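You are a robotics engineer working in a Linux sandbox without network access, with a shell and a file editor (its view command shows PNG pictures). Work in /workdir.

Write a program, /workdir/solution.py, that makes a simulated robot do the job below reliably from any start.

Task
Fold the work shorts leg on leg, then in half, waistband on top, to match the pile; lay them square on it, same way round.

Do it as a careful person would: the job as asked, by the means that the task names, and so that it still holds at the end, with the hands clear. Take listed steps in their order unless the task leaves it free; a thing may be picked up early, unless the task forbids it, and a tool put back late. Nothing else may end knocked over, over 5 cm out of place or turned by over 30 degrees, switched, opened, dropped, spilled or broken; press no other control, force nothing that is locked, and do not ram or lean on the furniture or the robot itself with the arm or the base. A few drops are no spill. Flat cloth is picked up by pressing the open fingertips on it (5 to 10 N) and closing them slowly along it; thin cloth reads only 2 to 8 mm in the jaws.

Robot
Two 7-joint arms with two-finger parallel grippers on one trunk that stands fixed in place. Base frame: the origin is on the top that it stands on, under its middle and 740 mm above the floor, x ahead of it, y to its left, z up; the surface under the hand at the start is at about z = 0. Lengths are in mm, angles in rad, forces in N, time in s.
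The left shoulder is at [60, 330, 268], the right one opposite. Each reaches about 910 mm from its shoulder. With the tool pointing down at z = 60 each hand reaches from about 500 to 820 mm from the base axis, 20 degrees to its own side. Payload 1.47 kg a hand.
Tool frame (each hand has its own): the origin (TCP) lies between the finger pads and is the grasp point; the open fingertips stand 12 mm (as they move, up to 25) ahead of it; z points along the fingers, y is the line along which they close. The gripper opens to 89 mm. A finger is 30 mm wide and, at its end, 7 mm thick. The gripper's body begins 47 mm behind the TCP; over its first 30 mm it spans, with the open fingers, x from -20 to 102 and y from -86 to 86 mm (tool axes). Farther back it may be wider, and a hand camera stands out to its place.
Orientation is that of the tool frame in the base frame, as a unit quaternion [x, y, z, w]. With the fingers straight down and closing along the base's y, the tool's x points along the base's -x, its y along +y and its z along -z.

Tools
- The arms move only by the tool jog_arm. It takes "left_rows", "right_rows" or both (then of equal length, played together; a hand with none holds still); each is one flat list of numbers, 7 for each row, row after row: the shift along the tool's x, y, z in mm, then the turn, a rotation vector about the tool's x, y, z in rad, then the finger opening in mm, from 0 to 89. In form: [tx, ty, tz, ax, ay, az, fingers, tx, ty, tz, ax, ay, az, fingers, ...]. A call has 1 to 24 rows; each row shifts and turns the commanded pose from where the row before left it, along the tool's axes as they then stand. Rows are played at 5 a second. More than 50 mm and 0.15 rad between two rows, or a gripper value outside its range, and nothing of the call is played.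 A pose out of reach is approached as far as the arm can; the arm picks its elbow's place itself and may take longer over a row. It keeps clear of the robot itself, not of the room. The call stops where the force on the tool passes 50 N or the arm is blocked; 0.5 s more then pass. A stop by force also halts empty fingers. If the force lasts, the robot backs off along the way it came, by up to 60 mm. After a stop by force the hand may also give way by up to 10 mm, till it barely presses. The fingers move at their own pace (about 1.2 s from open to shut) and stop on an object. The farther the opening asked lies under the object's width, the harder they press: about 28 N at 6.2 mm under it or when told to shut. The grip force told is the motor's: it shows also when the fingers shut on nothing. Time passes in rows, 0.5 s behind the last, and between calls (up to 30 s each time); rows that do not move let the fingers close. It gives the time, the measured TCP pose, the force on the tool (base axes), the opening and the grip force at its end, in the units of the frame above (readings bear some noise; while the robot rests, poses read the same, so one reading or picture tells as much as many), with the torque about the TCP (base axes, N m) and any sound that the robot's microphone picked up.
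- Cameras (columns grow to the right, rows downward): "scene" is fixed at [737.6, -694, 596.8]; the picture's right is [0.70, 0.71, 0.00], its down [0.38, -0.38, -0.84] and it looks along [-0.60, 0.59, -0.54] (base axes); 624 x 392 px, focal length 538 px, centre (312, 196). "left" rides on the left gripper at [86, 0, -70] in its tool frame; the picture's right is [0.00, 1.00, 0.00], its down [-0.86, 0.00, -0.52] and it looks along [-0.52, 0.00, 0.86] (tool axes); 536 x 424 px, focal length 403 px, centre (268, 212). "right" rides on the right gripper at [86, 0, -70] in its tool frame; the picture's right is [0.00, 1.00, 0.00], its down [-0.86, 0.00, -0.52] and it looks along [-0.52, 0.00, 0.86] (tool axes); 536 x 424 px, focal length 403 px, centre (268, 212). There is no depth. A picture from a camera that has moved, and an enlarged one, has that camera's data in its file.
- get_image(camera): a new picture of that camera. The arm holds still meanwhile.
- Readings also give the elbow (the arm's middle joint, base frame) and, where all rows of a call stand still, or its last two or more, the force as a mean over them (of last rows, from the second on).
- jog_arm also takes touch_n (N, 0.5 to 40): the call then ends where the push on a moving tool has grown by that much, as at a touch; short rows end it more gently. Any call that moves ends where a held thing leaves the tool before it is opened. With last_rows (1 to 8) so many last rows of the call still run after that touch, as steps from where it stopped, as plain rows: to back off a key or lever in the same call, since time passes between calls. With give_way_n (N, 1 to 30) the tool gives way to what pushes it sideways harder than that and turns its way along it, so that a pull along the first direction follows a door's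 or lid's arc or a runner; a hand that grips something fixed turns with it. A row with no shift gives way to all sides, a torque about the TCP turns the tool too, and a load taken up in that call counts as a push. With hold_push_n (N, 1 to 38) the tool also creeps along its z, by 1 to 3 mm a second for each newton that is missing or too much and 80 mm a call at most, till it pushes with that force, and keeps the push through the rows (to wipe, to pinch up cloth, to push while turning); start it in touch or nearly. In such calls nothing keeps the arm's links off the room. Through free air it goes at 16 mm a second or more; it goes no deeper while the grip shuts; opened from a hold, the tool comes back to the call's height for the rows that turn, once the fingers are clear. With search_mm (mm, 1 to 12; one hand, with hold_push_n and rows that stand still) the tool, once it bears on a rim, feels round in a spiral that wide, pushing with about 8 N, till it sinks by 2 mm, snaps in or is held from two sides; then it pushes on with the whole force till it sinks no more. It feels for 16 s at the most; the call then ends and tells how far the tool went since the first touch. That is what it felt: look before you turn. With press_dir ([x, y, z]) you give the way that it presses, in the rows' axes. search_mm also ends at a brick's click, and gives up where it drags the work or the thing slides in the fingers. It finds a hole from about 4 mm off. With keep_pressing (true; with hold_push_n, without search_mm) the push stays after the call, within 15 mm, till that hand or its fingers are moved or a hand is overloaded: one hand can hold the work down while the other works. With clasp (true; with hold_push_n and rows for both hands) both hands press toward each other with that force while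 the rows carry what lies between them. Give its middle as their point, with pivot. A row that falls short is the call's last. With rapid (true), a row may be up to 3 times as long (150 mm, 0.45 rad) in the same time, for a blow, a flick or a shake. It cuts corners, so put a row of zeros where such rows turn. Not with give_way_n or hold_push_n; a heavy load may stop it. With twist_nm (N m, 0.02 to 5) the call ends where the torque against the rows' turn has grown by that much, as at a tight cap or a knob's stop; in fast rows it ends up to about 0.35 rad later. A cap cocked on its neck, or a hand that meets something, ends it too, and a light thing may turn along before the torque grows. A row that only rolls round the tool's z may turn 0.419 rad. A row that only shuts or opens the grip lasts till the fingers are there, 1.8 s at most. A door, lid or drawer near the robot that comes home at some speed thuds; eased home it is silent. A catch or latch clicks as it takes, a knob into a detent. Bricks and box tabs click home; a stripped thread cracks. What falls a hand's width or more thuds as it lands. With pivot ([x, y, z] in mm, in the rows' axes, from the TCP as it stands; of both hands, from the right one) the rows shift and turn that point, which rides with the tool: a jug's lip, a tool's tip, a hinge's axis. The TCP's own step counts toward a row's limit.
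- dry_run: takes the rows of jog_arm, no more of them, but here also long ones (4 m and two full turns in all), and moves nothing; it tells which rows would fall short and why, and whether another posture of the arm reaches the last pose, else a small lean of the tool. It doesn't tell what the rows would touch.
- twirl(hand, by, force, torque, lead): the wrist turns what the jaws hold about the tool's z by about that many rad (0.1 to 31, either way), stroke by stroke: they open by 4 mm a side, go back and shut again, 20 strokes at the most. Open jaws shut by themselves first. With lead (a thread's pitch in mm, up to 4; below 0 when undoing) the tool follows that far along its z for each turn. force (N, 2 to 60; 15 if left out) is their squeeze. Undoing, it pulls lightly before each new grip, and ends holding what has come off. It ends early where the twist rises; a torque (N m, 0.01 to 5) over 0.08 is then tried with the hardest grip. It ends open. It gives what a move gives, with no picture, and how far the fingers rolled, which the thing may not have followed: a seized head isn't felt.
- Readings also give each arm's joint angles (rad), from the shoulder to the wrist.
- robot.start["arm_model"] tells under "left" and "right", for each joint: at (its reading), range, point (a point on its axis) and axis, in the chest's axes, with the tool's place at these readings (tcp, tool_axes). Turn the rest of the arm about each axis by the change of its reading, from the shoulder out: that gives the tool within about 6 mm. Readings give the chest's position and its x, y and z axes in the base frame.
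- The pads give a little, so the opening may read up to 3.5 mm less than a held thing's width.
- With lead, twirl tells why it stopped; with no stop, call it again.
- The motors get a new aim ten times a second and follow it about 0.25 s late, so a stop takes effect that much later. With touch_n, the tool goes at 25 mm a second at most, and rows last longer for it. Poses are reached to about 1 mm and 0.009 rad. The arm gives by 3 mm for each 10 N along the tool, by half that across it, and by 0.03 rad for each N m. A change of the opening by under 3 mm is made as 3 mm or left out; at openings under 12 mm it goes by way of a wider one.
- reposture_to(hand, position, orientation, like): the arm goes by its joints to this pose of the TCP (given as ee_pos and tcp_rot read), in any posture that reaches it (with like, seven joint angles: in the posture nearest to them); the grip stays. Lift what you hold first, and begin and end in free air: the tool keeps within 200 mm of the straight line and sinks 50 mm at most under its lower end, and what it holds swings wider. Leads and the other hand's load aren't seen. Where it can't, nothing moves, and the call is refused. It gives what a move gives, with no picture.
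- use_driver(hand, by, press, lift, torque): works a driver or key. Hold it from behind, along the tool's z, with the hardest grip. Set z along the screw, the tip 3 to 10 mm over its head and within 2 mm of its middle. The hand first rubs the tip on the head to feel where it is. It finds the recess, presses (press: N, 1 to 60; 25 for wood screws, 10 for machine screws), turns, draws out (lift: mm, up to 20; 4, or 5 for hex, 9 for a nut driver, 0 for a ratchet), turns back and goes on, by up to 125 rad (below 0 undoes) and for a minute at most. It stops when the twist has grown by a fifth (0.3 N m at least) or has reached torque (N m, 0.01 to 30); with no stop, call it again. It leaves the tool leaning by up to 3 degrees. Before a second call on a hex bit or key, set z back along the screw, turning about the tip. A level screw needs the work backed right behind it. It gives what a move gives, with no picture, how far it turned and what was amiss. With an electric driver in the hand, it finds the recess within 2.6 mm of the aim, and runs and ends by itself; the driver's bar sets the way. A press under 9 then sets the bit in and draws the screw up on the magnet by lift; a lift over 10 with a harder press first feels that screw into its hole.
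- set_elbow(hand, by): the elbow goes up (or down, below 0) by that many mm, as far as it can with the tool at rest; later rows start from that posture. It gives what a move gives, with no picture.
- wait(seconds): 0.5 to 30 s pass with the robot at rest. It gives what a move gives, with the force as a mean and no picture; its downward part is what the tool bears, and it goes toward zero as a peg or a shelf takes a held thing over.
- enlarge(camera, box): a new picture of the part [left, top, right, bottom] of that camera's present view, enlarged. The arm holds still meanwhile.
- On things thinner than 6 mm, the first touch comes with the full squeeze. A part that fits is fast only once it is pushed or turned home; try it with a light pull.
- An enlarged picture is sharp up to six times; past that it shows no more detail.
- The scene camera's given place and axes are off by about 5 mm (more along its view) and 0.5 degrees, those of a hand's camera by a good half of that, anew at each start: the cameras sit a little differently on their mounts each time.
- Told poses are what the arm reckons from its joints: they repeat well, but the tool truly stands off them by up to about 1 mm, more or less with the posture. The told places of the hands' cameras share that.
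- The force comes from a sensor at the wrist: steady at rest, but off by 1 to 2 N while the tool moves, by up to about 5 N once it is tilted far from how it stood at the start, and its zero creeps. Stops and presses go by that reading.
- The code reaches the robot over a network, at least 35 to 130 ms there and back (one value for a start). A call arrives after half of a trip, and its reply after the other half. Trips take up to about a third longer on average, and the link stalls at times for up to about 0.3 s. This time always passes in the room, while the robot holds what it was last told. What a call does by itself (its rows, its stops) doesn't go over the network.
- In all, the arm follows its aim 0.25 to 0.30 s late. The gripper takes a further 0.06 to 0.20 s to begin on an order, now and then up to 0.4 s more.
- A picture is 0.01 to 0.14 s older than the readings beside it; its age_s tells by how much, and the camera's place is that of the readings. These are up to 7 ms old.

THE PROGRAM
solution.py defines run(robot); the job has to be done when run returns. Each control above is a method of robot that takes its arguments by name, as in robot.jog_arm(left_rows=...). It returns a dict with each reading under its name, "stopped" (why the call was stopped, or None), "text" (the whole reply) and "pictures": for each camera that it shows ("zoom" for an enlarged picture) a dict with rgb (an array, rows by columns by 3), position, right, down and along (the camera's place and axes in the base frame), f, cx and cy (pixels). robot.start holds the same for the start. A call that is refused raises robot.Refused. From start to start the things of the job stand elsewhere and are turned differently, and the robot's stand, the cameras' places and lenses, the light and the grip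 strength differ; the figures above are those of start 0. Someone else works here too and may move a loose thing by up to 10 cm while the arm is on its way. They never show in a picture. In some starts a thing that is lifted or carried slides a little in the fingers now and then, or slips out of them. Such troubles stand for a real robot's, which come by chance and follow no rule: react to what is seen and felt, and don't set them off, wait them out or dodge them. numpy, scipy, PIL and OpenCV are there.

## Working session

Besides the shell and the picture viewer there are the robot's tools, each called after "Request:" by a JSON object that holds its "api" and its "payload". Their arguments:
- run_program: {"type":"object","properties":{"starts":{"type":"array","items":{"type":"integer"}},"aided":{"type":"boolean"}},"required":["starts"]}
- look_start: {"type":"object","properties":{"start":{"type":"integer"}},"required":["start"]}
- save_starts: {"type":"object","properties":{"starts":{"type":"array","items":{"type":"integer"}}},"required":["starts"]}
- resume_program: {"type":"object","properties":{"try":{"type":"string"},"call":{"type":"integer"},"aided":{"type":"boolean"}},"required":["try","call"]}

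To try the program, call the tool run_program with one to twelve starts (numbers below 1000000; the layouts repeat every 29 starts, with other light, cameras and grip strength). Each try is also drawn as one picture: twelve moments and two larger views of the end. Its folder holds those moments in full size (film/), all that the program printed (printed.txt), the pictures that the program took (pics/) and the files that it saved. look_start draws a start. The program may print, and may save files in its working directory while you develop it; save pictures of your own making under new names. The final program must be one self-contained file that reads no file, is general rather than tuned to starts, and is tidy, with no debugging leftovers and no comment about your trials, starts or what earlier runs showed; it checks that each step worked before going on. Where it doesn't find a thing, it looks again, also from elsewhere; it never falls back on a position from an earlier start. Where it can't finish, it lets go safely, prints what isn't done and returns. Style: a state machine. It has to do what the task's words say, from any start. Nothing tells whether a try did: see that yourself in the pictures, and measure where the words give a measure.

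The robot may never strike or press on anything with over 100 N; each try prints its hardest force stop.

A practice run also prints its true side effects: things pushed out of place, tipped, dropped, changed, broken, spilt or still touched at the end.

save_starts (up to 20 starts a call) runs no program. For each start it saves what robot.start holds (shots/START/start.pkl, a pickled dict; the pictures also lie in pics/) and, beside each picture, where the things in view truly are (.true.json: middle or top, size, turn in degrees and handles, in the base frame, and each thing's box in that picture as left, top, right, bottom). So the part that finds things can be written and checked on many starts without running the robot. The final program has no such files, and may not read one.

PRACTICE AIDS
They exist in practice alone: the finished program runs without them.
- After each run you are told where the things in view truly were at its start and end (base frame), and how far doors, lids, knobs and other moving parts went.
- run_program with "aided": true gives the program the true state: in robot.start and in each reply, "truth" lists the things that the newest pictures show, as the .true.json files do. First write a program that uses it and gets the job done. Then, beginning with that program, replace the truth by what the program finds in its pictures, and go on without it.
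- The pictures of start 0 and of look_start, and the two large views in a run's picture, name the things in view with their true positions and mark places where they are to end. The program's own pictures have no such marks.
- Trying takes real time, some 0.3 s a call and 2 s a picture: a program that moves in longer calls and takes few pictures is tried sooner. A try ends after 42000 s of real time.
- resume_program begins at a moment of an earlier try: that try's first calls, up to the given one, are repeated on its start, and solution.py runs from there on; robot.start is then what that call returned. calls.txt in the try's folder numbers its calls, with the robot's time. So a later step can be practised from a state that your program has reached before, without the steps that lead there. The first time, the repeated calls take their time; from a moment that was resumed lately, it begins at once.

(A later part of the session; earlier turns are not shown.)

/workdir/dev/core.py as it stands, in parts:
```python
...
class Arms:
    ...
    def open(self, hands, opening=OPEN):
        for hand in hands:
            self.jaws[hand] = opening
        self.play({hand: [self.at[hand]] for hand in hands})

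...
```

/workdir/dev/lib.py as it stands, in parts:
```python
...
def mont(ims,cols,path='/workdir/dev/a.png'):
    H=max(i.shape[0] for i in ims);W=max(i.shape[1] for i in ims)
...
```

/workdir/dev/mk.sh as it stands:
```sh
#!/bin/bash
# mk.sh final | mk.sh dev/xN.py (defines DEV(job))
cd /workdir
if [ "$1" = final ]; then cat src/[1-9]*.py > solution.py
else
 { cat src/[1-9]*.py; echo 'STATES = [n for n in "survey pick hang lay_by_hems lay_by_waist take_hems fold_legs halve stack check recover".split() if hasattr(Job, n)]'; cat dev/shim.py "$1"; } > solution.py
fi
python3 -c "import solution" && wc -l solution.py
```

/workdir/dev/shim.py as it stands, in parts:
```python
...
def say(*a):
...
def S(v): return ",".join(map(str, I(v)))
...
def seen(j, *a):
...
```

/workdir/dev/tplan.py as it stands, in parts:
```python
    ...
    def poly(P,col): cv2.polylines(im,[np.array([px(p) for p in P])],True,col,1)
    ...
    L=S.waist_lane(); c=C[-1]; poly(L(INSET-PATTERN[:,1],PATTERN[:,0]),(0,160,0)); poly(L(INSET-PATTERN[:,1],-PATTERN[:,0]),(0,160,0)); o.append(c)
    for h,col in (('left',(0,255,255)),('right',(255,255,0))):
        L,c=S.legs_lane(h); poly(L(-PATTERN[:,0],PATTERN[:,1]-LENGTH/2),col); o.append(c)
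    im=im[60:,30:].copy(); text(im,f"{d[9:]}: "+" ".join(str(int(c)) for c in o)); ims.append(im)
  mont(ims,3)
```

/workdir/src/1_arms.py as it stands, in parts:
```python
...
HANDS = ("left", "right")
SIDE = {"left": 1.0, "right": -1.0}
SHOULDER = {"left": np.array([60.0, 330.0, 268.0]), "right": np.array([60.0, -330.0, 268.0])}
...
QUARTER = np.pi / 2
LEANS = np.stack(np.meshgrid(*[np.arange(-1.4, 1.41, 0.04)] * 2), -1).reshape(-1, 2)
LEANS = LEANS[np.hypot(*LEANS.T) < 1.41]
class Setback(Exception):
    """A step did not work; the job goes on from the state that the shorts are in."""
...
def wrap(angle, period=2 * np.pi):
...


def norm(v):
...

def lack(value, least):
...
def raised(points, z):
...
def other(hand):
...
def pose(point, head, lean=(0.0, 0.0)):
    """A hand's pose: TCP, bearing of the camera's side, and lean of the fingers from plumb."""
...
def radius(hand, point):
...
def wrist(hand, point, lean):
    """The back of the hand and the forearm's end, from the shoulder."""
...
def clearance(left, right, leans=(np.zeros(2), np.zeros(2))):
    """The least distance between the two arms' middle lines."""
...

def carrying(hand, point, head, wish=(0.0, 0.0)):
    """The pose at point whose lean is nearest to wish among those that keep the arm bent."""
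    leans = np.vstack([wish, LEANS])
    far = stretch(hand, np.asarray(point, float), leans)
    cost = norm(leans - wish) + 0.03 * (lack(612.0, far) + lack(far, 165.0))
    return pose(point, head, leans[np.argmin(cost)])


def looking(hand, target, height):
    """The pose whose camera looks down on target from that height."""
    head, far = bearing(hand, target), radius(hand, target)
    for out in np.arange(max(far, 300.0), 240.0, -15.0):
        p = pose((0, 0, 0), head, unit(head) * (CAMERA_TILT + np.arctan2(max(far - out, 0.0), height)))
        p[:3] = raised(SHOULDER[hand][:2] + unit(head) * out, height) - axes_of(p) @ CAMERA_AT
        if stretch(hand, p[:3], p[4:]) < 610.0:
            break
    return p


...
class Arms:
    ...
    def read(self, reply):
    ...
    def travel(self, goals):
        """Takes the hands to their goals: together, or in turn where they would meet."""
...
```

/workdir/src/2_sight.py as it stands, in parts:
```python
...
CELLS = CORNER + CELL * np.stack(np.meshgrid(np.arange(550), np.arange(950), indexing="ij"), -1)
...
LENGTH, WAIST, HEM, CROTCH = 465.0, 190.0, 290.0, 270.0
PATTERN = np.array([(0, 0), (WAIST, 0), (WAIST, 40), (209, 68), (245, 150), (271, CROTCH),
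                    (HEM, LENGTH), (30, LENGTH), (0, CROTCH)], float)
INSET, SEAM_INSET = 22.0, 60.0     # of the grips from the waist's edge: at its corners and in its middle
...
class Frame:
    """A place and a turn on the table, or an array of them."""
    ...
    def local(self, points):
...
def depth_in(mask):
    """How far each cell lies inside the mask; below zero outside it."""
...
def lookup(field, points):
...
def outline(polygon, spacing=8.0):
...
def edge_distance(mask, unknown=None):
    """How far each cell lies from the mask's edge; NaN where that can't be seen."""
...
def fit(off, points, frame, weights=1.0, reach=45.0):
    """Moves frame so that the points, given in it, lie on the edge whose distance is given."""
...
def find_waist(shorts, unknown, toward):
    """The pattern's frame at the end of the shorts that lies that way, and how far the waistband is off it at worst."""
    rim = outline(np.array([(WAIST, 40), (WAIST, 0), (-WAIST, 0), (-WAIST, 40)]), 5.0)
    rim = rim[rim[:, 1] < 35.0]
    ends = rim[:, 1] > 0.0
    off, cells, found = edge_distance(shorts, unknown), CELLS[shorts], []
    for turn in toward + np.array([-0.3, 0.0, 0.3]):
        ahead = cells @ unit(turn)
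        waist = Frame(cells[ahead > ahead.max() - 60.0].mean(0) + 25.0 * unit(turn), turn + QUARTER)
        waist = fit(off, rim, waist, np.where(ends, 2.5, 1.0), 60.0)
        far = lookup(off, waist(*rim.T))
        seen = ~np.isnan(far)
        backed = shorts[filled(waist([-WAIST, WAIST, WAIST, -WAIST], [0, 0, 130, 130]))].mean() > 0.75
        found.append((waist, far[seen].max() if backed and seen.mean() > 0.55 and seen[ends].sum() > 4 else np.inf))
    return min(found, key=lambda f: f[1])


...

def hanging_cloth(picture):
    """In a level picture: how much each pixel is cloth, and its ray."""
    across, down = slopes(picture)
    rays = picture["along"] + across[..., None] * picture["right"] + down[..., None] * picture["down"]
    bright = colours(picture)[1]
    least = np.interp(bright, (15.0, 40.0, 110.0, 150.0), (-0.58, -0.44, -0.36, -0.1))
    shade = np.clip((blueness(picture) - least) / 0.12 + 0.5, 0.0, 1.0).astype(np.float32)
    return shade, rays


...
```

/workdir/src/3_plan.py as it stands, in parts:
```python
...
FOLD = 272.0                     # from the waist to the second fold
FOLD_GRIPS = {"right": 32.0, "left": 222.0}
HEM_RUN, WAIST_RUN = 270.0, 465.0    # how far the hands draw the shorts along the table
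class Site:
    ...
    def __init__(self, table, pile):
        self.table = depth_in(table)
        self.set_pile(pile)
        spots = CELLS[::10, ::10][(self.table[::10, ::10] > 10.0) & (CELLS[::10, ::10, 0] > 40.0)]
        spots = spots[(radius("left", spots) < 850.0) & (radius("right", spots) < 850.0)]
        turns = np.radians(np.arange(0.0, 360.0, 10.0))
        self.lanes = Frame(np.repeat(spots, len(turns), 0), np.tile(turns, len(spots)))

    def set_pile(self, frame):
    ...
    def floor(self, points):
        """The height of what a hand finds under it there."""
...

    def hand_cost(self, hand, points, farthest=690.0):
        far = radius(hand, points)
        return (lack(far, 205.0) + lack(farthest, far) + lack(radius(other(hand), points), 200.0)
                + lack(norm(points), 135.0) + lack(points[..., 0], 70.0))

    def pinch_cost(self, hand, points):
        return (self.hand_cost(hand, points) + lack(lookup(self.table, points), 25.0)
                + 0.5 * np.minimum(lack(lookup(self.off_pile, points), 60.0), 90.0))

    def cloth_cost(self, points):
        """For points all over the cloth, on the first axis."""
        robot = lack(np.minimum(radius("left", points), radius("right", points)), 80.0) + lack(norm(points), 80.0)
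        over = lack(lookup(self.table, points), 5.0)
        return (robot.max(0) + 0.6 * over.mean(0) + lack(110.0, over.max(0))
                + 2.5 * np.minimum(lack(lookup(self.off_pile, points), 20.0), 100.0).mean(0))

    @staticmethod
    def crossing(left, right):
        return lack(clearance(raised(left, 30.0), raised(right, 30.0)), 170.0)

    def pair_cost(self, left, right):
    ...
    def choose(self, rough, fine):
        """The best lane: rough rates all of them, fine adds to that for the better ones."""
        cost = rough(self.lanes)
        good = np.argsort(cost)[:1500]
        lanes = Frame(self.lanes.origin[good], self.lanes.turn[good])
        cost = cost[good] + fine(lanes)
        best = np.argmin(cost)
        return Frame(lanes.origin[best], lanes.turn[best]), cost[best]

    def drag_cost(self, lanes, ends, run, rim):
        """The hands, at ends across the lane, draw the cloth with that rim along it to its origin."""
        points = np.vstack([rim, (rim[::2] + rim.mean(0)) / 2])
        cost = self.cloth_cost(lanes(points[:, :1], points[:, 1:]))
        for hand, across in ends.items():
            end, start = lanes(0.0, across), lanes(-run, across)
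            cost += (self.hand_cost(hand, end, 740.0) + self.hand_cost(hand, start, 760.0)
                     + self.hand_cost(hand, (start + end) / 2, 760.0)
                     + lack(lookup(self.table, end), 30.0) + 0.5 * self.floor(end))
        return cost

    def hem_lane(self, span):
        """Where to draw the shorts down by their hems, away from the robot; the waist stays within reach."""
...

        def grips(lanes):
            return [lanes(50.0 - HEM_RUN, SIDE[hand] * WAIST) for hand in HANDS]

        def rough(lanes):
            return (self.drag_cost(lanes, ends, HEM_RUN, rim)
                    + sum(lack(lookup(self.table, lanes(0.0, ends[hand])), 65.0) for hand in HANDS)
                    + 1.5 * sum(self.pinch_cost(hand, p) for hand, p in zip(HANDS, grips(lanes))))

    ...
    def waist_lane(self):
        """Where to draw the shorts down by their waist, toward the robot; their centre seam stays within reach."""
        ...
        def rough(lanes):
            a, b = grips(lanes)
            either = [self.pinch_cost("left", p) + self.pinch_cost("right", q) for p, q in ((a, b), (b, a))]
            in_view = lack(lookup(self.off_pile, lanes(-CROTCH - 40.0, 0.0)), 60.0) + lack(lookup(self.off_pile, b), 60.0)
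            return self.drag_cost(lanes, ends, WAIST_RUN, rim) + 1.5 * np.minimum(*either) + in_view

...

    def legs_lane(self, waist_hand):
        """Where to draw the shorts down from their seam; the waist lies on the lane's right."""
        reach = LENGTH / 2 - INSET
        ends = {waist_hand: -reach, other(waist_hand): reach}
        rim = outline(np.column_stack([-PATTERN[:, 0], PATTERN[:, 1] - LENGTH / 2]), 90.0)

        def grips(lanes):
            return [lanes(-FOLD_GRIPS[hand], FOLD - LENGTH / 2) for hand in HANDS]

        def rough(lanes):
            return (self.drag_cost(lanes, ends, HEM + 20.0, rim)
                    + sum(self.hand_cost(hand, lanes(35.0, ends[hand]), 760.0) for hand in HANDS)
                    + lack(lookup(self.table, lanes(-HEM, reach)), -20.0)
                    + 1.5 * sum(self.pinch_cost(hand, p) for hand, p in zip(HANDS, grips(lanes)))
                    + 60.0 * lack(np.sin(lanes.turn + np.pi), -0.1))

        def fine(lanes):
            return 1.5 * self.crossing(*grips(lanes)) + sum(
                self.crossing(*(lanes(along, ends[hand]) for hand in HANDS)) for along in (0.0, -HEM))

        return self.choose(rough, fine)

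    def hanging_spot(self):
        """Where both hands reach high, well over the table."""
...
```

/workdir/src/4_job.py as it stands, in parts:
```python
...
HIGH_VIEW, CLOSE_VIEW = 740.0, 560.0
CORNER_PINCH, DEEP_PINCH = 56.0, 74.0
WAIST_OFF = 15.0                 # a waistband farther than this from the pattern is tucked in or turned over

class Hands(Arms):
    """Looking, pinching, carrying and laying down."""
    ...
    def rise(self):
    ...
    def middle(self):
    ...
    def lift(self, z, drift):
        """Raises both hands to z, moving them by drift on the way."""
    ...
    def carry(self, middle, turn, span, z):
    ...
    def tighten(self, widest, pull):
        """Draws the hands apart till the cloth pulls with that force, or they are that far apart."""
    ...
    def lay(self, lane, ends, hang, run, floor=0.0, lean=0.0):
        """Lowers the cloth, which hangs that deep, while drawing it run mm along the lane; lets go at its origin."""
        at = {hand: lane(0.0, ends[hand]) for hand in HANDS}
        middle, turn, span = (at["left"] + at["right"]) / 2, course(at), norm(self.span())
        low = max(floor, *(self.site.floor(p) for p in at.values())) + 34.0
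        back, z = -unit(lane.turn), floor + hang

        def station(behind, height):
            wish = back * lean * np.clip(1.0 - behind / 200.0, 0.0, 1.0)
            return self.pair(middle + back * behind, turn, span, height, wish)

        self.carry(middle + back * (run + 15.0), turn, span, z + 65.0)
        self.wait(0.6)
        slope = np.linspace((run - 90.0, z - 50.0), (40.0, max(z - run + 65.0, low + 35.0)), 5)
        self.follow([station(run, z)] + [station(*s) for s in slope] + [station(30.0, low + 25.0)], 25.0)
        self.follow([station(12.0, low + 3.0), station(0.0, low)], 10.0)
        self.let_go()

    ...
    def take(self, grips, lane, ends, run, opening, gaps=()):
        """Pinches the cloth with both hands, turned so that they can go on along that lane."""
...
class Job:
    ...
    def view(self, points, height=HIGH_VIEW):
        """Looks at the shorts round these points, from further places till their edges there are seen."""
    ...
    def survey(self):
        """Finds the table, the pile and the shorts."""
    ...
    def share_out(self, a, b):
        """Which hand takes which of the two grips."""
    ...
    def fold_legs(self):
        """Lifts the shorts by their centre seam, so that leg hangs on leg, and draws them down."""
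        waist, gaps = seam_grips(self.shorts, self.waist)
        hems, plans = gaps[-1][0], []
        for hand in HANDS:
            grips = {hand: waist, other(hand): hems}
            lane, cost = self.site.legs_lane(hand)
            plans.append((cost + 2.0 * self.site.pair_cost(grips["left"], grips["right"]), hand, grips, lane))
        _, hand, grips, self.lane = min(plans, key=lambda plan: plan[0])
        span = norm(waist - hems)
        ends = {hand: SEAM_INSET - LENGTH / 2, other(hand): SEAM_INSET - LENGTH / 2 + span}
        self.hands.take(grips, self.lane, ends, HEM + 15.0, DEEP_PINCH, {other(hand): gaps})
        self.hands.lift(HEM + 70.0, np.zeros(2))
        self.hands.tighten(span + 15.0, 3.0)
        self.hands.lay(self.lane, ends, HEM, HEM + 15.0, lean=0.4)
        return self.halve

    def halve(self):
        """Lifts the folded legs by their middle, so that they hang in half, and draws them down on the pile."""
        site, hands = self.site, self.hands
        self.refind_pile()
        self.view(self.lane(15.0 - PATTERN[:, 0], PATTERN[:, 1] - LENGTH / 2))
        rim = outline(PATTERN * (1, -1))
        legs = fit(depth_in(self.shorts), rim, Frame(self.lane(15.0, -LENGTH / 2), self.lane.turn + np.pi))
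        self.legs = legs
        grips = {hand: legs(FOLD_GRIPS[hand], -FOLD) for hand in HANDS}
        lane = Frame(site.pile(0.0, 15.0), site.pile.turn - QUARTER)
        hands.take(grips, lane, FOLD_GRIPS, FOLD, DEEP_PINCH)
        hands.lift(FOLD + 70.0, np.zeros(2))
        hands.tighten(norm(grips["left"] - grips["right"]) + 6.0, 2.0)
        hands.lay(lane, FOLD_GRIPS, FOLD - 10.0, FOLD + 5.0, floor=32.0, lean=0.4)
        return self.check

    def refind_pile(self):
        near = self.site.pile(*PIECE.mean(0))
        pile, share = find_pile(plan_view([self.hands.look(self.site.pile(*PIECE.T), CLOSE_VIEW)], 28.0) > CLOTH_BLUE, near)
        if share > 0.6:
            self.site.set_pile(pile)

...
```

```bash
cd /workdir && python3 - <<'E'
s=open('src/3_plan.py').read()
s=s.replace('''        return (self.hand_cost(hand, points) + lack(lookup(self.table, points), 25.0)
                + 0.5 * np.minimum(lack(lookup(self.off_pile, points), 60.0), 90.0))
''','''        off_pile = lookup(self.off_pile, points)
        return (self.hand_cost(hand, points) + lack(lookup(self.table, points), 25.0)
                + 0.7 * lack(abs(off_pile), 55.0) + 15.0 * (off_pile < 0.0))

    def on_pile(self, points, margin=20.0):
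        return np.minimum(lack(lookup(self.off_pile, points), margin), 60.0)
''')
s=s.replace('''        robot = lack(np.minimum(radius("left", points), radius("right", points)), 80.0) + lack(norm(points), 80.0)
        over = lack(lookup(self.table, points), 5.0)
        return (robot.max(0) + 0.6 * over.mean(0) + lack(110.0, over.max(0))
                + 2.5 * np.minimum(lack(lookup(self.off_pile, points), 20.0), 100.0).mean(0))
''','''        robot = lack(np.minimum(radius("left", points), radius("right", points)), 95.0) + lack(norm(points), 80.0)
        over = lack(lookup(self.table, points), 5.0)
        return robot.max(0) + 0.6 * over.mean(0) + lack(130.0, over.max(0)) + 3.0 * self.on_pile(points).mean(0)
''')
s=s.replace('''            cost += (self.hand_cost(hand, end, 740.0) + self.hand_cost(hand, start, 760.0)
                     + self.hand_cost(hand, (start + end) / 2, 760.0)
                     + lack(lookup(self.table, end), 30.0) + 0.5 * self.floor(end))''','''            cost += (self.hand_cost(hand, end, 740.0) + self.hand_cost(hand, start, 800.0)
                     + self.hand_cost(hand, (start + end) / 2, 790.0)
                     + lack(lookup(self.table, end), 20.0) + 0.5 * self.floor(end))''')
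s=s.replace('''                    + sum(lack(lookup(self.table, lanes(0.0, ends[hand])), 65.0) for hand in HANDS)
''','''                    + sum(lack(lookup(self.table, lanes(0.0, ends[hand])), 55.0) for hand in HANDS)
                    + sum(self.on_pile(lanes(-HEM_RUN, across), 40.0) for across in (-WAIST, 0.0, WAIST))
                    + sum(lack(radius(hand, lanes(-HEM_RUN, across)), 150.0) for hand in HANDS for across in (-95.0, 0.0, 95.0))
''')
s=s.replace('''            in_view = lack(lookup(self.off_pile, lanes(-CROTCH - 40.0, 0.0)), 60.0) + lack(lookup(self.off_pile, b), 60.0)
''','''            corners = [self.on_pile(lanes(INSET, side * WAIST), 35.0) for side in (1, -1)]
            in_view = (self.on_pile(lanes(INSET - CROTCH, 0.0), 40.0) + self.on_pile(b, 75.0) + np.minimum(*corners)
                       + 0.4 * np.maximum(*corners))
''')
open('src/3_plan.py','w').write(s)
s=open('dev/tplan.py').read()
s=s.replace("im=im[60:,30:].copy()","im=im[45:255,60:430].copy()").replace("mont(ims,3)","mont(ims,4)")
s=s.replace("for h,col in (('left',(0,255,255)),('right',(255,255,0))):\n        L,c=S.legs_lane(h); poly(L(-PATTERN[:,0],PATTERN[:,1]-LENGTH/2),col); o.append(c)",
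"R=[(S.legs_lane(h),col) for h,col in (('left',(0,255,255)),('right',(255,255,0)))]; o+=[r[0][1] for r in R]; (L,c),col=min(R,key=lambda r:r[0][1]); poly(L(-PATTERN[:,0],PATTERN[:,1]-LENGTH/2),col)")
open('dev/tplan.py','w').write(s)
E
python3 dev/tplan.py 021_start29 021_start32 022_start54 022_start55 021_start31 021_start33 021_start35 022_start39 022_start43 022_start51 022_start53 022_start57 021_start30 021_start34 021_start37 021_start38
```

```text
(no output)
```

View /workdir/dev/a.png

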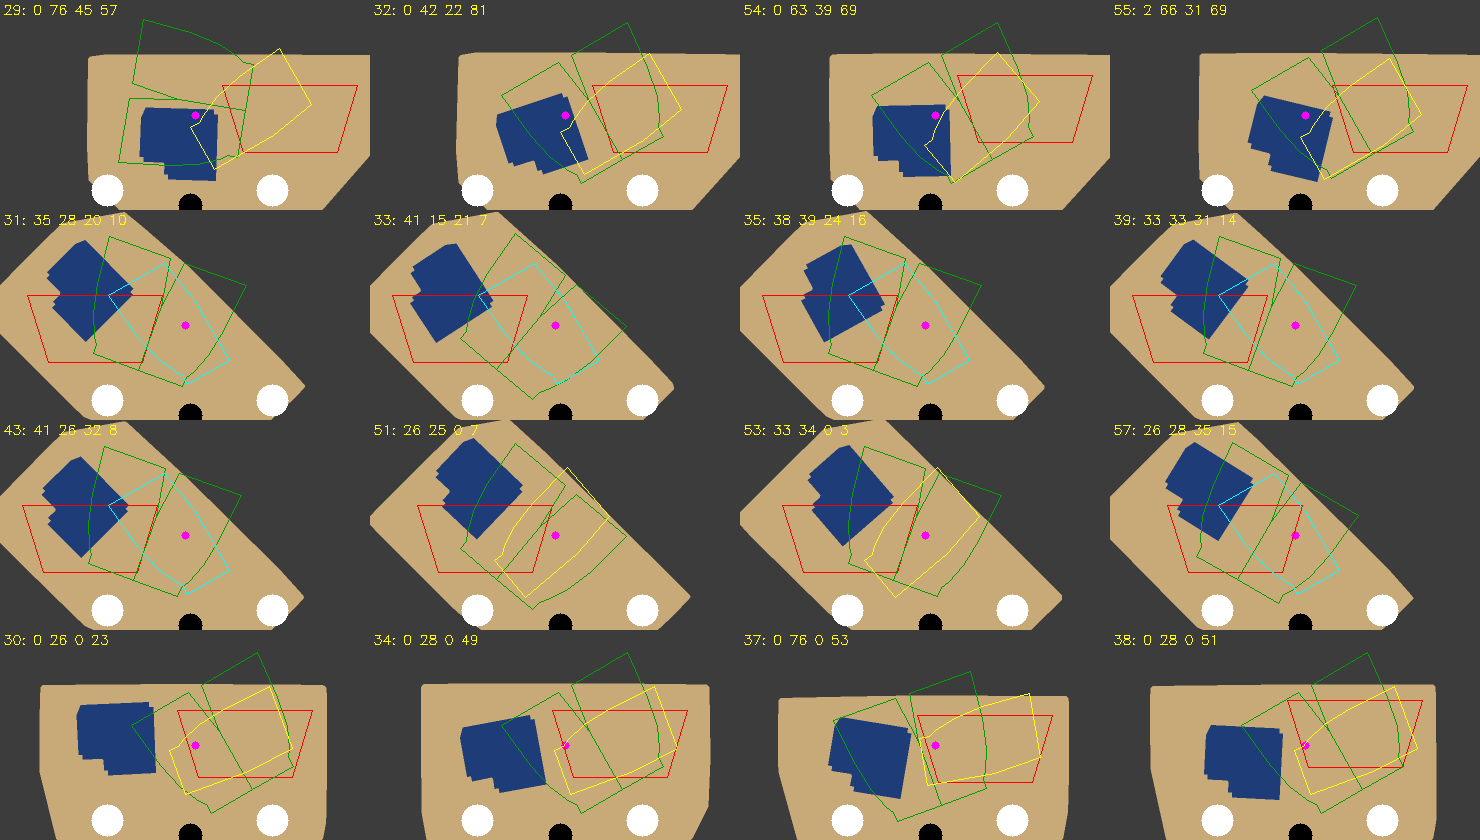

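```bash
cd /workdir && python3 - <<'E'
s=open('src/2_sight.py').read()
s=s.replace("seen.mean() > 0.55 and seen[ends].sum() > 4","seen.mean() > 0.35 and seen[ends].sum() > 4")
s=s.replace('''def hanging_cloth(picture):''','''def find_legs(shorts, unknown, guess):
    """Of the shorts lying leg on leg: the frame of their waist half, whose y points to the waist, how far that half is
    off the pattern at worst, and the outer and inner corners of the hems in that frame."""
    rim = outline(PATTERN * (1, -1), 5.0)
    rim = rim[rim[:, 1] > -CROTCH]
    off = edge_distance(shorts, unknown)
    legs = fit(off, rim, guess)
    cells = legs.local(CELLS[shorts])
    outer, inner = (cells[np.argmax(cells @ way)] for way in ((1.0, -0.5), (-0.7, -1.0)))
    return legs, np.nanmax(lookup(off, legs(*rim.T)), initial=0.0), outer, inner


def hanging_cloth(picture):''')
open('src/2_sight.py','w').write(s)
s=open('src/3_plan.py').read()
s=s.replace('''FOLD_GRIPS = {''','''PIECE_WIDTH = 305.0              # of a folded piece, at its hems
FOLD_GRIPS = {''')
open('src/3_plan.py','w').write(s)
s=open('src/4_job.py').read()
a=s.index('    def halve(self):'); b=s.index('    def refind_pile')
s=s[:a]+'''    def halve(self):
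        """Lifts the folded legs by their middle, so that they hang in half, and draws them down on the pile."""
        site, hands = self.site, self.hands
        self.refind_pile()
        self.view(self.lane(15.0 - PATTERN[:, 0], PATTERN[:, 1] - LENGTH / 2), CLOSE_VIEW + 60.0)
        legs, off, outer, inner = find_legs(self.shorts, self.unknown, Frame(self.lane(15.0, -LENGTH / 2), self.lane.turn + np.pi))
        if off > LEGS_OFF:
            raise Setback("the legs don't lie on each other")
        # A slightly slanted fold brings the hems out as far as they are on the pile.
        slant = np.clip((PIECE_WIDTH - outer[0]) / (2 * (LENGTH - FOLD)), 0.0, 0.06)
        grips = {hand: legs(out, -FOLD - slant * (out - HEM / 2)) for hand, out in FOLD_GRIPS.items()}
        lane = Frame(site.pile(0.0, 15.0 + slant * HEM / 2), site.pile.turn - QUARTER - slant)
        hands.take(grips, lane, FOLD_GRIPS, FOLD, DEEP_PINCH)
        hands.lift(FOLD + 70.0, np.zeros(2))
        hands.tighten(norm(grips["left"] - grips["right"]) + 6.0, 2.0)
        hands.lay(lane, FOLD_GRIPS, FOLD - 10.0, FOLD + 5.0, floor=32.0, lean=0.4)
        return self.check

'''+s[b:]
s=s.replace("WAIST_OFF = 15.0 ","LEGS_OFF = 45.0\nWAIST_OFF = 15.0 ")
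open('src/4_job.py','w').write(s)
E
cat > dev/x3.py <<'E'
# air rehearsal of all lays, 75 mm higher than in earnest
def DEV(job):
    job.survey(); h, site, R = job.hands, job.site, job.robot
    site.floor = lambda p: 60.0 + 0 * norm(np.asarray(p)[..., :2])
    Hands.sweep = lambda self, s: None
    Hands.confirm_hold = lambda self, s: None
    Hands.tighten = lambda self, *a: None
    Hands.let_go = lambda self: self.rise()
    def tr(name, f):
        R.tag = name
        try: f()
        except (Setback, R.Refused) as e: say("FAIL", name, e); h.rise()
    L = site.hem_lane(540.0)
    def hems():
        h.travel({s: carrying(s, raised(site.hanging_spot() + (20.0, SIDE[s] * 270), 540.0), SIDE[s] * QUARTER) for s in HANDS})
        h.lay(L, {s: SIDE[s] * 270 for s in HANDS}, LENGTH + 15.0, HEM_RUN)
    tr("hems", hems)
    W = site.waist_lane()
    def waist():
        h.take(job.share_out(L(-260, 176), L(-260, -176)), W, {s: -SIDE[s] * WAIST for s in HANDS}, WAIST_RUN, CORNER_PINCH)
        h.lift(480.0, 0.7 * (L(-100, 0) - h.middle()))
        h.lay(W, {s: -SIDE[s] * 180 for s in HANDS}, LENGTH - INSET, WAIST_RUN)
    tr("waist", waist)
    global seam_grips, find_legs
    seam_grips = lambda *a: (W(-30, 0), [(W(-400, 0), 0.0)])
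    tr("legs", job.fold_legs)
    find_legs = lambda a, b, g: (g, 0, (290, -450), (10, -465))
    job.view = lambda *a: None; job.refind_pile = lambda: None
    tr("halve", job.halve)
E
dev/mk.sh dev/x3.py
```

```text
1251 solution.py
```

Request:
{"api": "run_program", "payload": {"starts": [33,41,29,32,37,57], "aided": true}}

```text
start 33: the program ran to its end; ended at 95 s after 40 calls; force stops 0; side effects: none; picture: runs/023_start33/film.png
truly, at the start (base frame, mm): blue work shorts middle [203.0, -34.0, 27.0], its own corners (two of the hem, then the upper outer ends) [[196.0, 23.0, 2.0], [117.0, -72.0, 1.0], [153.0, -28.0, 13.0], [138.0, 26.0, 1.0]], the middle of its top edge [90.0, -121.0, 33.0], 24% lying open; folded work shorts middle [493.0, 469.0, 24.0], turned 35.0 degrees; folded work shorts middle [496.0, 450.0, 8.0], turned 32.0 degrees
truly, at the end (base frame, mm): blue work shorts middle [203.0, -34.0, 27.0], its own corners (two of the hem, then the upper outer ends) [[196.0, 23.0, 2.0], [117.0, -72.0, 1.0], [153.0, -28.0, 13.0], [138.0, 26.0, 1.0]], the middle of its top edge [90.0, -121.0, 33.0], 24% lying open; folded work shorts middle [493.0, 469.0, 24.0], turned 35.0 degrees; folded work shorts middle [496.0, 450.0, 8.0], turned 32.0 degrees

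start 41: the program ran to its end; ended at 102 s after 40 calls; force stops 0; side effects: none; picture: runs/023_start41/film.png
truly, at the start (base frame, mm): blue work shorts middle [188.0, 22.0, 27.0], its own corners (two of the hem, then the upper outer ends) [[175.0, 78.0, 2.0], [106.0, -25.0, 1.0], [137.0, 23.0, 13.0], [117.0, 75.0, 1.0]], the middle of its top edge [85.0, -76.0, 33.0], 24% lying open; folded work shorts middle [530.0, 463.0, 24.0], turned 45.0 degrees; folded work shorts middle [546.0, 451.0, 8.0], turned 43.0 degrees
truly, at the end (base frame, mm): blue work shorts middle [188.0, 22.0, 27.0], its own corners (two of the hem, then the upper outer ends) [[175.0, 78.0, 2.0], [106.0, -25.0, 1.0], [137.0, 23.0, 13.0], [117.0, 75.0, 1.0]], the middle of its top edge [85.0, -76.0, 33.0], 24% lying open; folded work shorts middle [530.0, 463.0, 24.0], turned 45.0 degrees; folded work shorts middle [546.0, 451.0, 8.0], turned 43.0 degrees

start 29: the program ran to its end; ended at 107 s after 41 calls; force stops 0; side effects: none; picture: runs/023_start29/film.png
truly, at the start (base frame, mm): blue work shorts middle [318.0, -344.0, 27.0], its own corners (two of the hem, then the upper outer ends) [[272.0, -307.0, 2.0], [283.0, -432.0, 1.0], [278.0, -374.0, 13.0], [229.0, -346.0, 1.0]], the middle of its top edge [298.0, -485.0, 34.0], 24% lying open; folded work shorts middle [227.0, 42.0, 24.0], turned 89.0 degrees; folded work shorts middle [247.0, 43.0, 8.0], turned 87.0 degrees
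truly, at the end (base frame, mm): blue work shorts middle [318.0, -344.0, 27.0], its own corners (two of the hem, then the upper outer ends) [[272.0, -307.0, 2.0], [283.0, -432.0, 1.0], [278.0, -374.0, 13.0], [229.0, -346.0, 1.0]], the middle of its top edge [298.0, -485.0, 33.0], 24% lying open; folded work shorts middle [227.0, 42.0, 24.0], turned 89.0 degrees; folded work shorts middle [247.0, 43.0, 8.0], turned 87.0 degrees

start 32: the program ran to its end; ended at 95 s after 32 calls; force stops 0; side effects: none; picture: runs/023_start32/film.png
truly, at the start (base frame, mm): blue work shorts middle [293.0, -414.0, 27.0], its own corners (two of the hem, then the upper outer ends) [[253.0, -373.0, 1.0], [247.0, -496.0, 1.0], [249.0, -440.0, 13.0], [204.0, -405.0, 1.0]], the middle of its top edge [255.0, -552.0, 34.0], 24% lying open; folded work shorts middle [257.0, 71.0, 24.0], turned 110.0 degrees; folded work shorts middle [280.0, 66.0, 8.0], turned 108.0 degrees
truly, at the end (base frame, mm): blue work shorts middle [293.0, -414.0, 27.0], its own corners (two of the hem, then the upper outer ends) [[253.0, -373.0, 1.0], [247.0, -496.0, 1.0], [249.0, -440.0, 13.0], [204.0, -405.0, 1.0]], the middle of its top edge [255.0, -552.0, 34.0], 24% lying open; folded work shorts middle [257.0, 71.0, 24.0], turned 110.0 degrees; folded work shorts middle [280.0, 66.0, 8.0], turned 108.0 degrees

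start 37: the program ran to its end; ended at 90 s after 38 calls; force stops 0; side effects: none; picture: runs/023_start37/film.png
truly, at the start (base frame, mm): blue work shorts middle [309.0, -142.0, 27.0], its own corners (two of the hem, then the upper outer ends) [[283.0, -90.0, 1.0], [243.0, -208.0, 1.0], [261.0, -153.0, 13.0], [227.0, -109.0, 1.0]], the middle of its top edge [235.0, -263.0, 33.0], 24% lying open; folded work shorts middle [299.0, 250.0, 24.0], turned 82.0 degrees; folded work shorts middle [316.0, 241.0, 8.0], turned 80.0 degrees
truly, at the end (base frame, mm): blue work shorts middle [309.0, -142.0, 27.0], its own corners (two of the hem, then the upper outer ends) [[283.0, -90.0, 1.0], [243.0, -208.0, 1.0], [261.0, -153.0, 13.0], [227.0, -109.0, 1.0]], the middle of its top edge [235.0, -263.0, 33.0], 24% lying open; folded work shorts middle [299.0, 250.0, 24.0], turned 82.0 degrees; folded work shorts middle [316.0, 241.0, 8.0], turned 80.0 degrees

start 57: the program ran to its end; ended at 100 s after 41 calls; force stops 0; side effects: none; picture: runs/023_start57/film.png
truly, at the start (base frame, mm): blue work shorts middle [222.0, -17.0, 27.0], its own corners (two of the hem, then the upper outer ends) [[227.0, 40.0, 2.0], [130.0, -38.0, 1.0], [175.0, -1.0, 13.0], [170.0, 55.0, 1.0]], the middle of its top edge [95.0, -80.0, 33.0], 24% lying open; folded work shorts middle [528.0, 390.0, 24.0], turned 60.0 degrees; folded work shorts middle [539.0, 374.0, 8.0], turned 57.0 degrees
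truly, at the end (base frame, mm): blue work shorts middle [222.0, -17.0, 27.0], its own corners (two of the hem, then the upper outer ends) [[227.0, 40.0, 2.0], [130.0, -38.0, 1.0], [175.0, -1.0, 13.0], [170.0, 55.0, 1.0]], the middle of its top edge [95.0, -80.0, 33.0], 24% lying open; folded work shorts middle [528.0, 390.0, 24.0], turned 60.0 degrees; folded work shorts middle [539.0, 374.0, 8.0], turned 57.0 degrees
```

```bash
cd /workdir; for d in runs/023_*; do echo "== $d"; grep -v -E "^(SURVEY|  shut|  laid)" $d/say.txt | sed -E 's/ (Oa|Ob|Wa|Wb|N):[0-9]+//g' | cut -c1-230; done
```

```text
== runs/023_start29
  lay 480,-400 0
  pinch l220,-224 r220,-576
 ! short waist 13 left : row 21 (row 21: the arm would meet the other arm; short by 10.0 mm and 0.122 rad) 242,-221,210 230,-583,211
  lay 200,-240 210
 ! wound left 18 154,-63,136 [-0.7, 0.2, 2.0, 2.4, -0.2, 0.8, 0.5]
FOLD_LEGS #21 t56
  pinch r226,-225 l546,-40
 ! reposture left 22 [-1.0, -0.5, -0.0, 2.2, -0.0, 1.4, -0.3]
  lay 500,140 340
HALVE #33 t84
  pinch r496,179 l320,251
  lay 340,-110 -4
END #41 t107
real 118
== runs/023_start32
  lay 500,-380 0
  pinch l240,-204 r240,-556
  lay 200,-240 210
 ! wound left 18 155,-63,134 [-0.4, 0.5, 1.7, 2.4, -0.6, 0.9, 0.8]
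FOLD_LEGS #21 t56
  pinch l226,-225 r546,-40
 ! reposture left 22 [-0.9, -0.5, -0.0, 2.2, -0.0, 1.4, -0.3]
 ! short fold_legs 23 left : row 19 (row 19: the arm would meet the other arm; short by 24.0 mm and 0.0 rad) 386,-95,231 531,-117,208
FAIL legs a hand did not get to its place
HALVE #23 t66
  pinch r272,-322 l441,-233
  lay 413,-36 17
 ! wound left 28 68,93,358 [-1.1, 0.9, 2.8, 2.3, -0.2, 1.7, 0.6]
 ! wound right 30 376,-17,119 [-1.3, -0.8, 1.8, 1.9, 0.8, 1.5, 1.4]
END #32 t94
real 85
== runs/023_start33
  lay 460,180 350
  pinch l235,398 r173,52
  lay 200,240 140
FOLD_LEGS #21 t51
  pinch l223,221 r506,-17
  lay 260,-20 220
HALVE #32 t74
  pinch r296,-36 l446,81
  lay 420,290 -59
 ! short halve 36 right : row 17 (row 17: the arm is stretched; short by 25.0 mm and 0.105 rad) 462,655,360 296,533,358
END #40 t95
real 89
== runs/023_start37
  lay 500,-220 0
  pinch l240,-44 r240,-396
  lay 160,40 150
FOLD_LEGS #21 t51
  pinch l186,25 r506,-160
  lay 240,-220 190
HALVE #32 t74
  pinch r263,-252 l451,-226
  lay 384,79 -12
 ! short halve 38 left : row 2 (row 2: the arm would meet the robot's body; short by 24.0 mm and 0.0 rad) 150,355,335 115,164,310
FAIL halve a hand did not get to its place
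END #38 t90
real 84
== runs/023_start41
  lay 460,180 350
  pinch l235,398 r173,52
  lay 200,240 150
FOLD_LEGS #21 t54
  pinch l226,225 r546,40
  lay 260,-20 220
HALVE #32 t78
  pinch r296,-36 l446,81
  lay 492,275 -49
END #40 t102
real 89
== runs/023_start57
  lay 480,260 0
  pinch l220,436 r220,84
  lay 200,240 150
 ! wound right 18 156,63,134 [-0.2, -0.6, 1.4, 2.4, 0.7, 1.0, -0.3]
FOLD_LEGS #21 t55
  pinch l226,225 r546,40
 ! reposture right 22 [-0.9, -0.5, -0.0, 2.2, -0.0, 1.4, -0.3]
  lay 260,-20 220
HALVE #33 t80
  pinch r296,-36 l446,81
  lay 544,197 -34
END #41 t100
real 91
```

```bash
cd /workdir && python3 - <<'E'
s=open('src/1_arms.py').read()
old=s[s.index('def carrying('):s.index('def looking(')]
new='''def carrying(hand, point, head, wish=(0.0, 0.0)):
    """The pose at point whose lean is nearest to wish among those that keep the arm bent and the hand off the robot."""
    leans, point = np.vstack([wish, LEANS]), np.asarray(point, float)
    back, end = wrist(hand, point, leans)
    body = np.linspace(point, back + SHOULDER[hand], 4)[1:]
    near = lack(norm(body - SHOULDER[hand]), 172.0) + lack(norm(body - SHOULDER[other(hand)]), 200.0)
    cost = norm(leans - wish) + 0.03 * (lack(612.0, norm(end)) + lack(norm(end), 165.0)) + 0.08 * near.max(0)
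    return pose(point, head, leans[np.argmin(cost)])


'''
s=s.replace(old,new)
open('src/1_arms.py','w').write(s)

s=open('src/3_plan.py').read()
s=s.replace('''        self.table = depth_in(table)
        self.set_pile(pile)
''','''        self.table, self.failed = depth_in(table), []
        self.set_pile(pile)
''')
s=s.replace("lack(radius(other(hand), points), 200.0)","lack(radius(other(hand), points), 220.0)")
s=s.replace("return lack(clearance(raised(left, 30.0), raised(right, 30.0)), 170.0)","return 2.5 * lack(np.minimum(*(clearance(raised(left, z), raised(right, z)) for z in (30.0, 170.0))), 170.0)")
s=s.replace('''        cost = rough(self.lanes)
''','''        cost = rough(self.lanes)
        for lane in self.failed:
            cost += 15.0 * ((norm(self.lanes.origin - lane.origin) < 45.0) & (abs(wrap(self.lanes.turn - lane.turn)) < 0.2))
''')
old=s[s.index('        def grips(lanes):\n            return lanes(INSET - SEAM_INSET'):s.index('    def legs_lane')]
new='''        onward = {hand: self.legs_lane(hand)[1] for hand in HANDS}

        def seam_cost(lanes, crossing):
            waist, hems = lanes(INSET - SEAM_INSET, 0.0), lanes(2 * INSET - LENGTH, 0.0)
            return np.minimum(*(onward[hand] + 1.5 * (self.pinch_cost("left", left) + self.pinch_cost("right", right))
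                                + (self.crossing(left, right) if crossing else 0.0)
                                for hand, left, right in (("left", waist, hems), ("right", hems, waist))))

        def rough(lanes):
            corners = [self.on_pile(lanes(INSET, side * WAIST), 35.0) for side in (1, -1)]
            in_view = (self.on_pile(lanes(INSET - CROTCH, 0.0), 40.0) + self.on_pile(lanes(2 * INSET - LENGTH, 0.0), 75.0)
                       + np.minimum(*corners) + 0.4 * np.maximum(*corners))
            return self.drag_cost(lanes, ends, WAIST_RUN, rim) + seam_cost(lanes, False) + in_view

        def fine(lanes):
            return (sum(self.crossing(*(lanes(along, ends[hand]) for hand in HANDS)) for along in (0.0, -WAIST_RUN))
                    + seam_cost(lanes, True) - seam_cost(lanes, False) + 8.0 * abs(wrap(lanes.turn - np.pi)))

        return self.choose(rough, fine)[0]

'''
s=s.replace(old,new)
s=s.replace("return 1.5 * self.crossing(*grips(lanes)) + sum(","return self.crossing(*grips(lanes)) + sum(")
s=s.replace("good = np.argsort(cost)[:1500]","good = np.argsort(cost)[:2000]")
open('src/3_plan.py','w').write(s)

s=open('src/4_job.py').read()
s=s.replace("self.carry(middle + back * (run + 15.0), turn, span, z + 65.0)","self.carry(middle + back * run, turn, span, z + 55.0)")
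s=s.replace("hands.lay(lane, FOLD_GRIPS, FOLD - 10.0, FOLD + 5.0, floor=32.0, lean=0.4)","hands.lay(lane, FOLD_GRIPS, FOLD - 10.0, FOLD - 5.0, floor=32.0, lean=0.4)")
s=s.replace("plans.append((cost + 2.0 * self.site.pair_cost(","plans.append((cost + 1.5 * self.site.pair_cost(")
open('src/4_job.py','w').write(s)
E
time python3 dev/tplan.py 021_start29 021_start32 022_start54 022_start55 021_start31 021_start33 021_start35 022_start39 022_start43 022_start51 022_start53 022_start57 021_start30 021_start34 021_start37 021_start38
```

```text
real	0m35.924s
user	0m34.631s
sys	0m1.411s
```

View /workdir/dev/a.png

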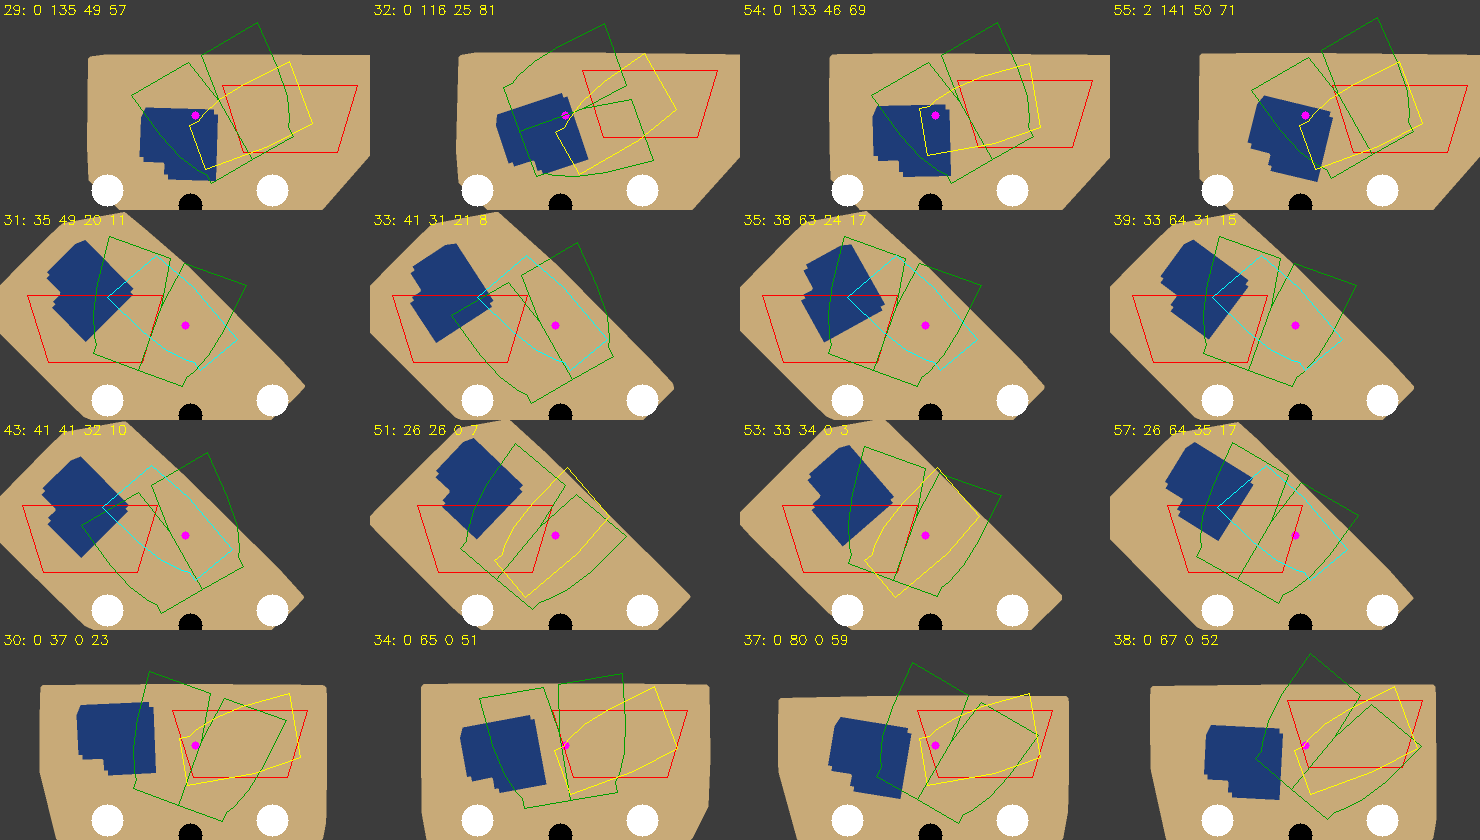

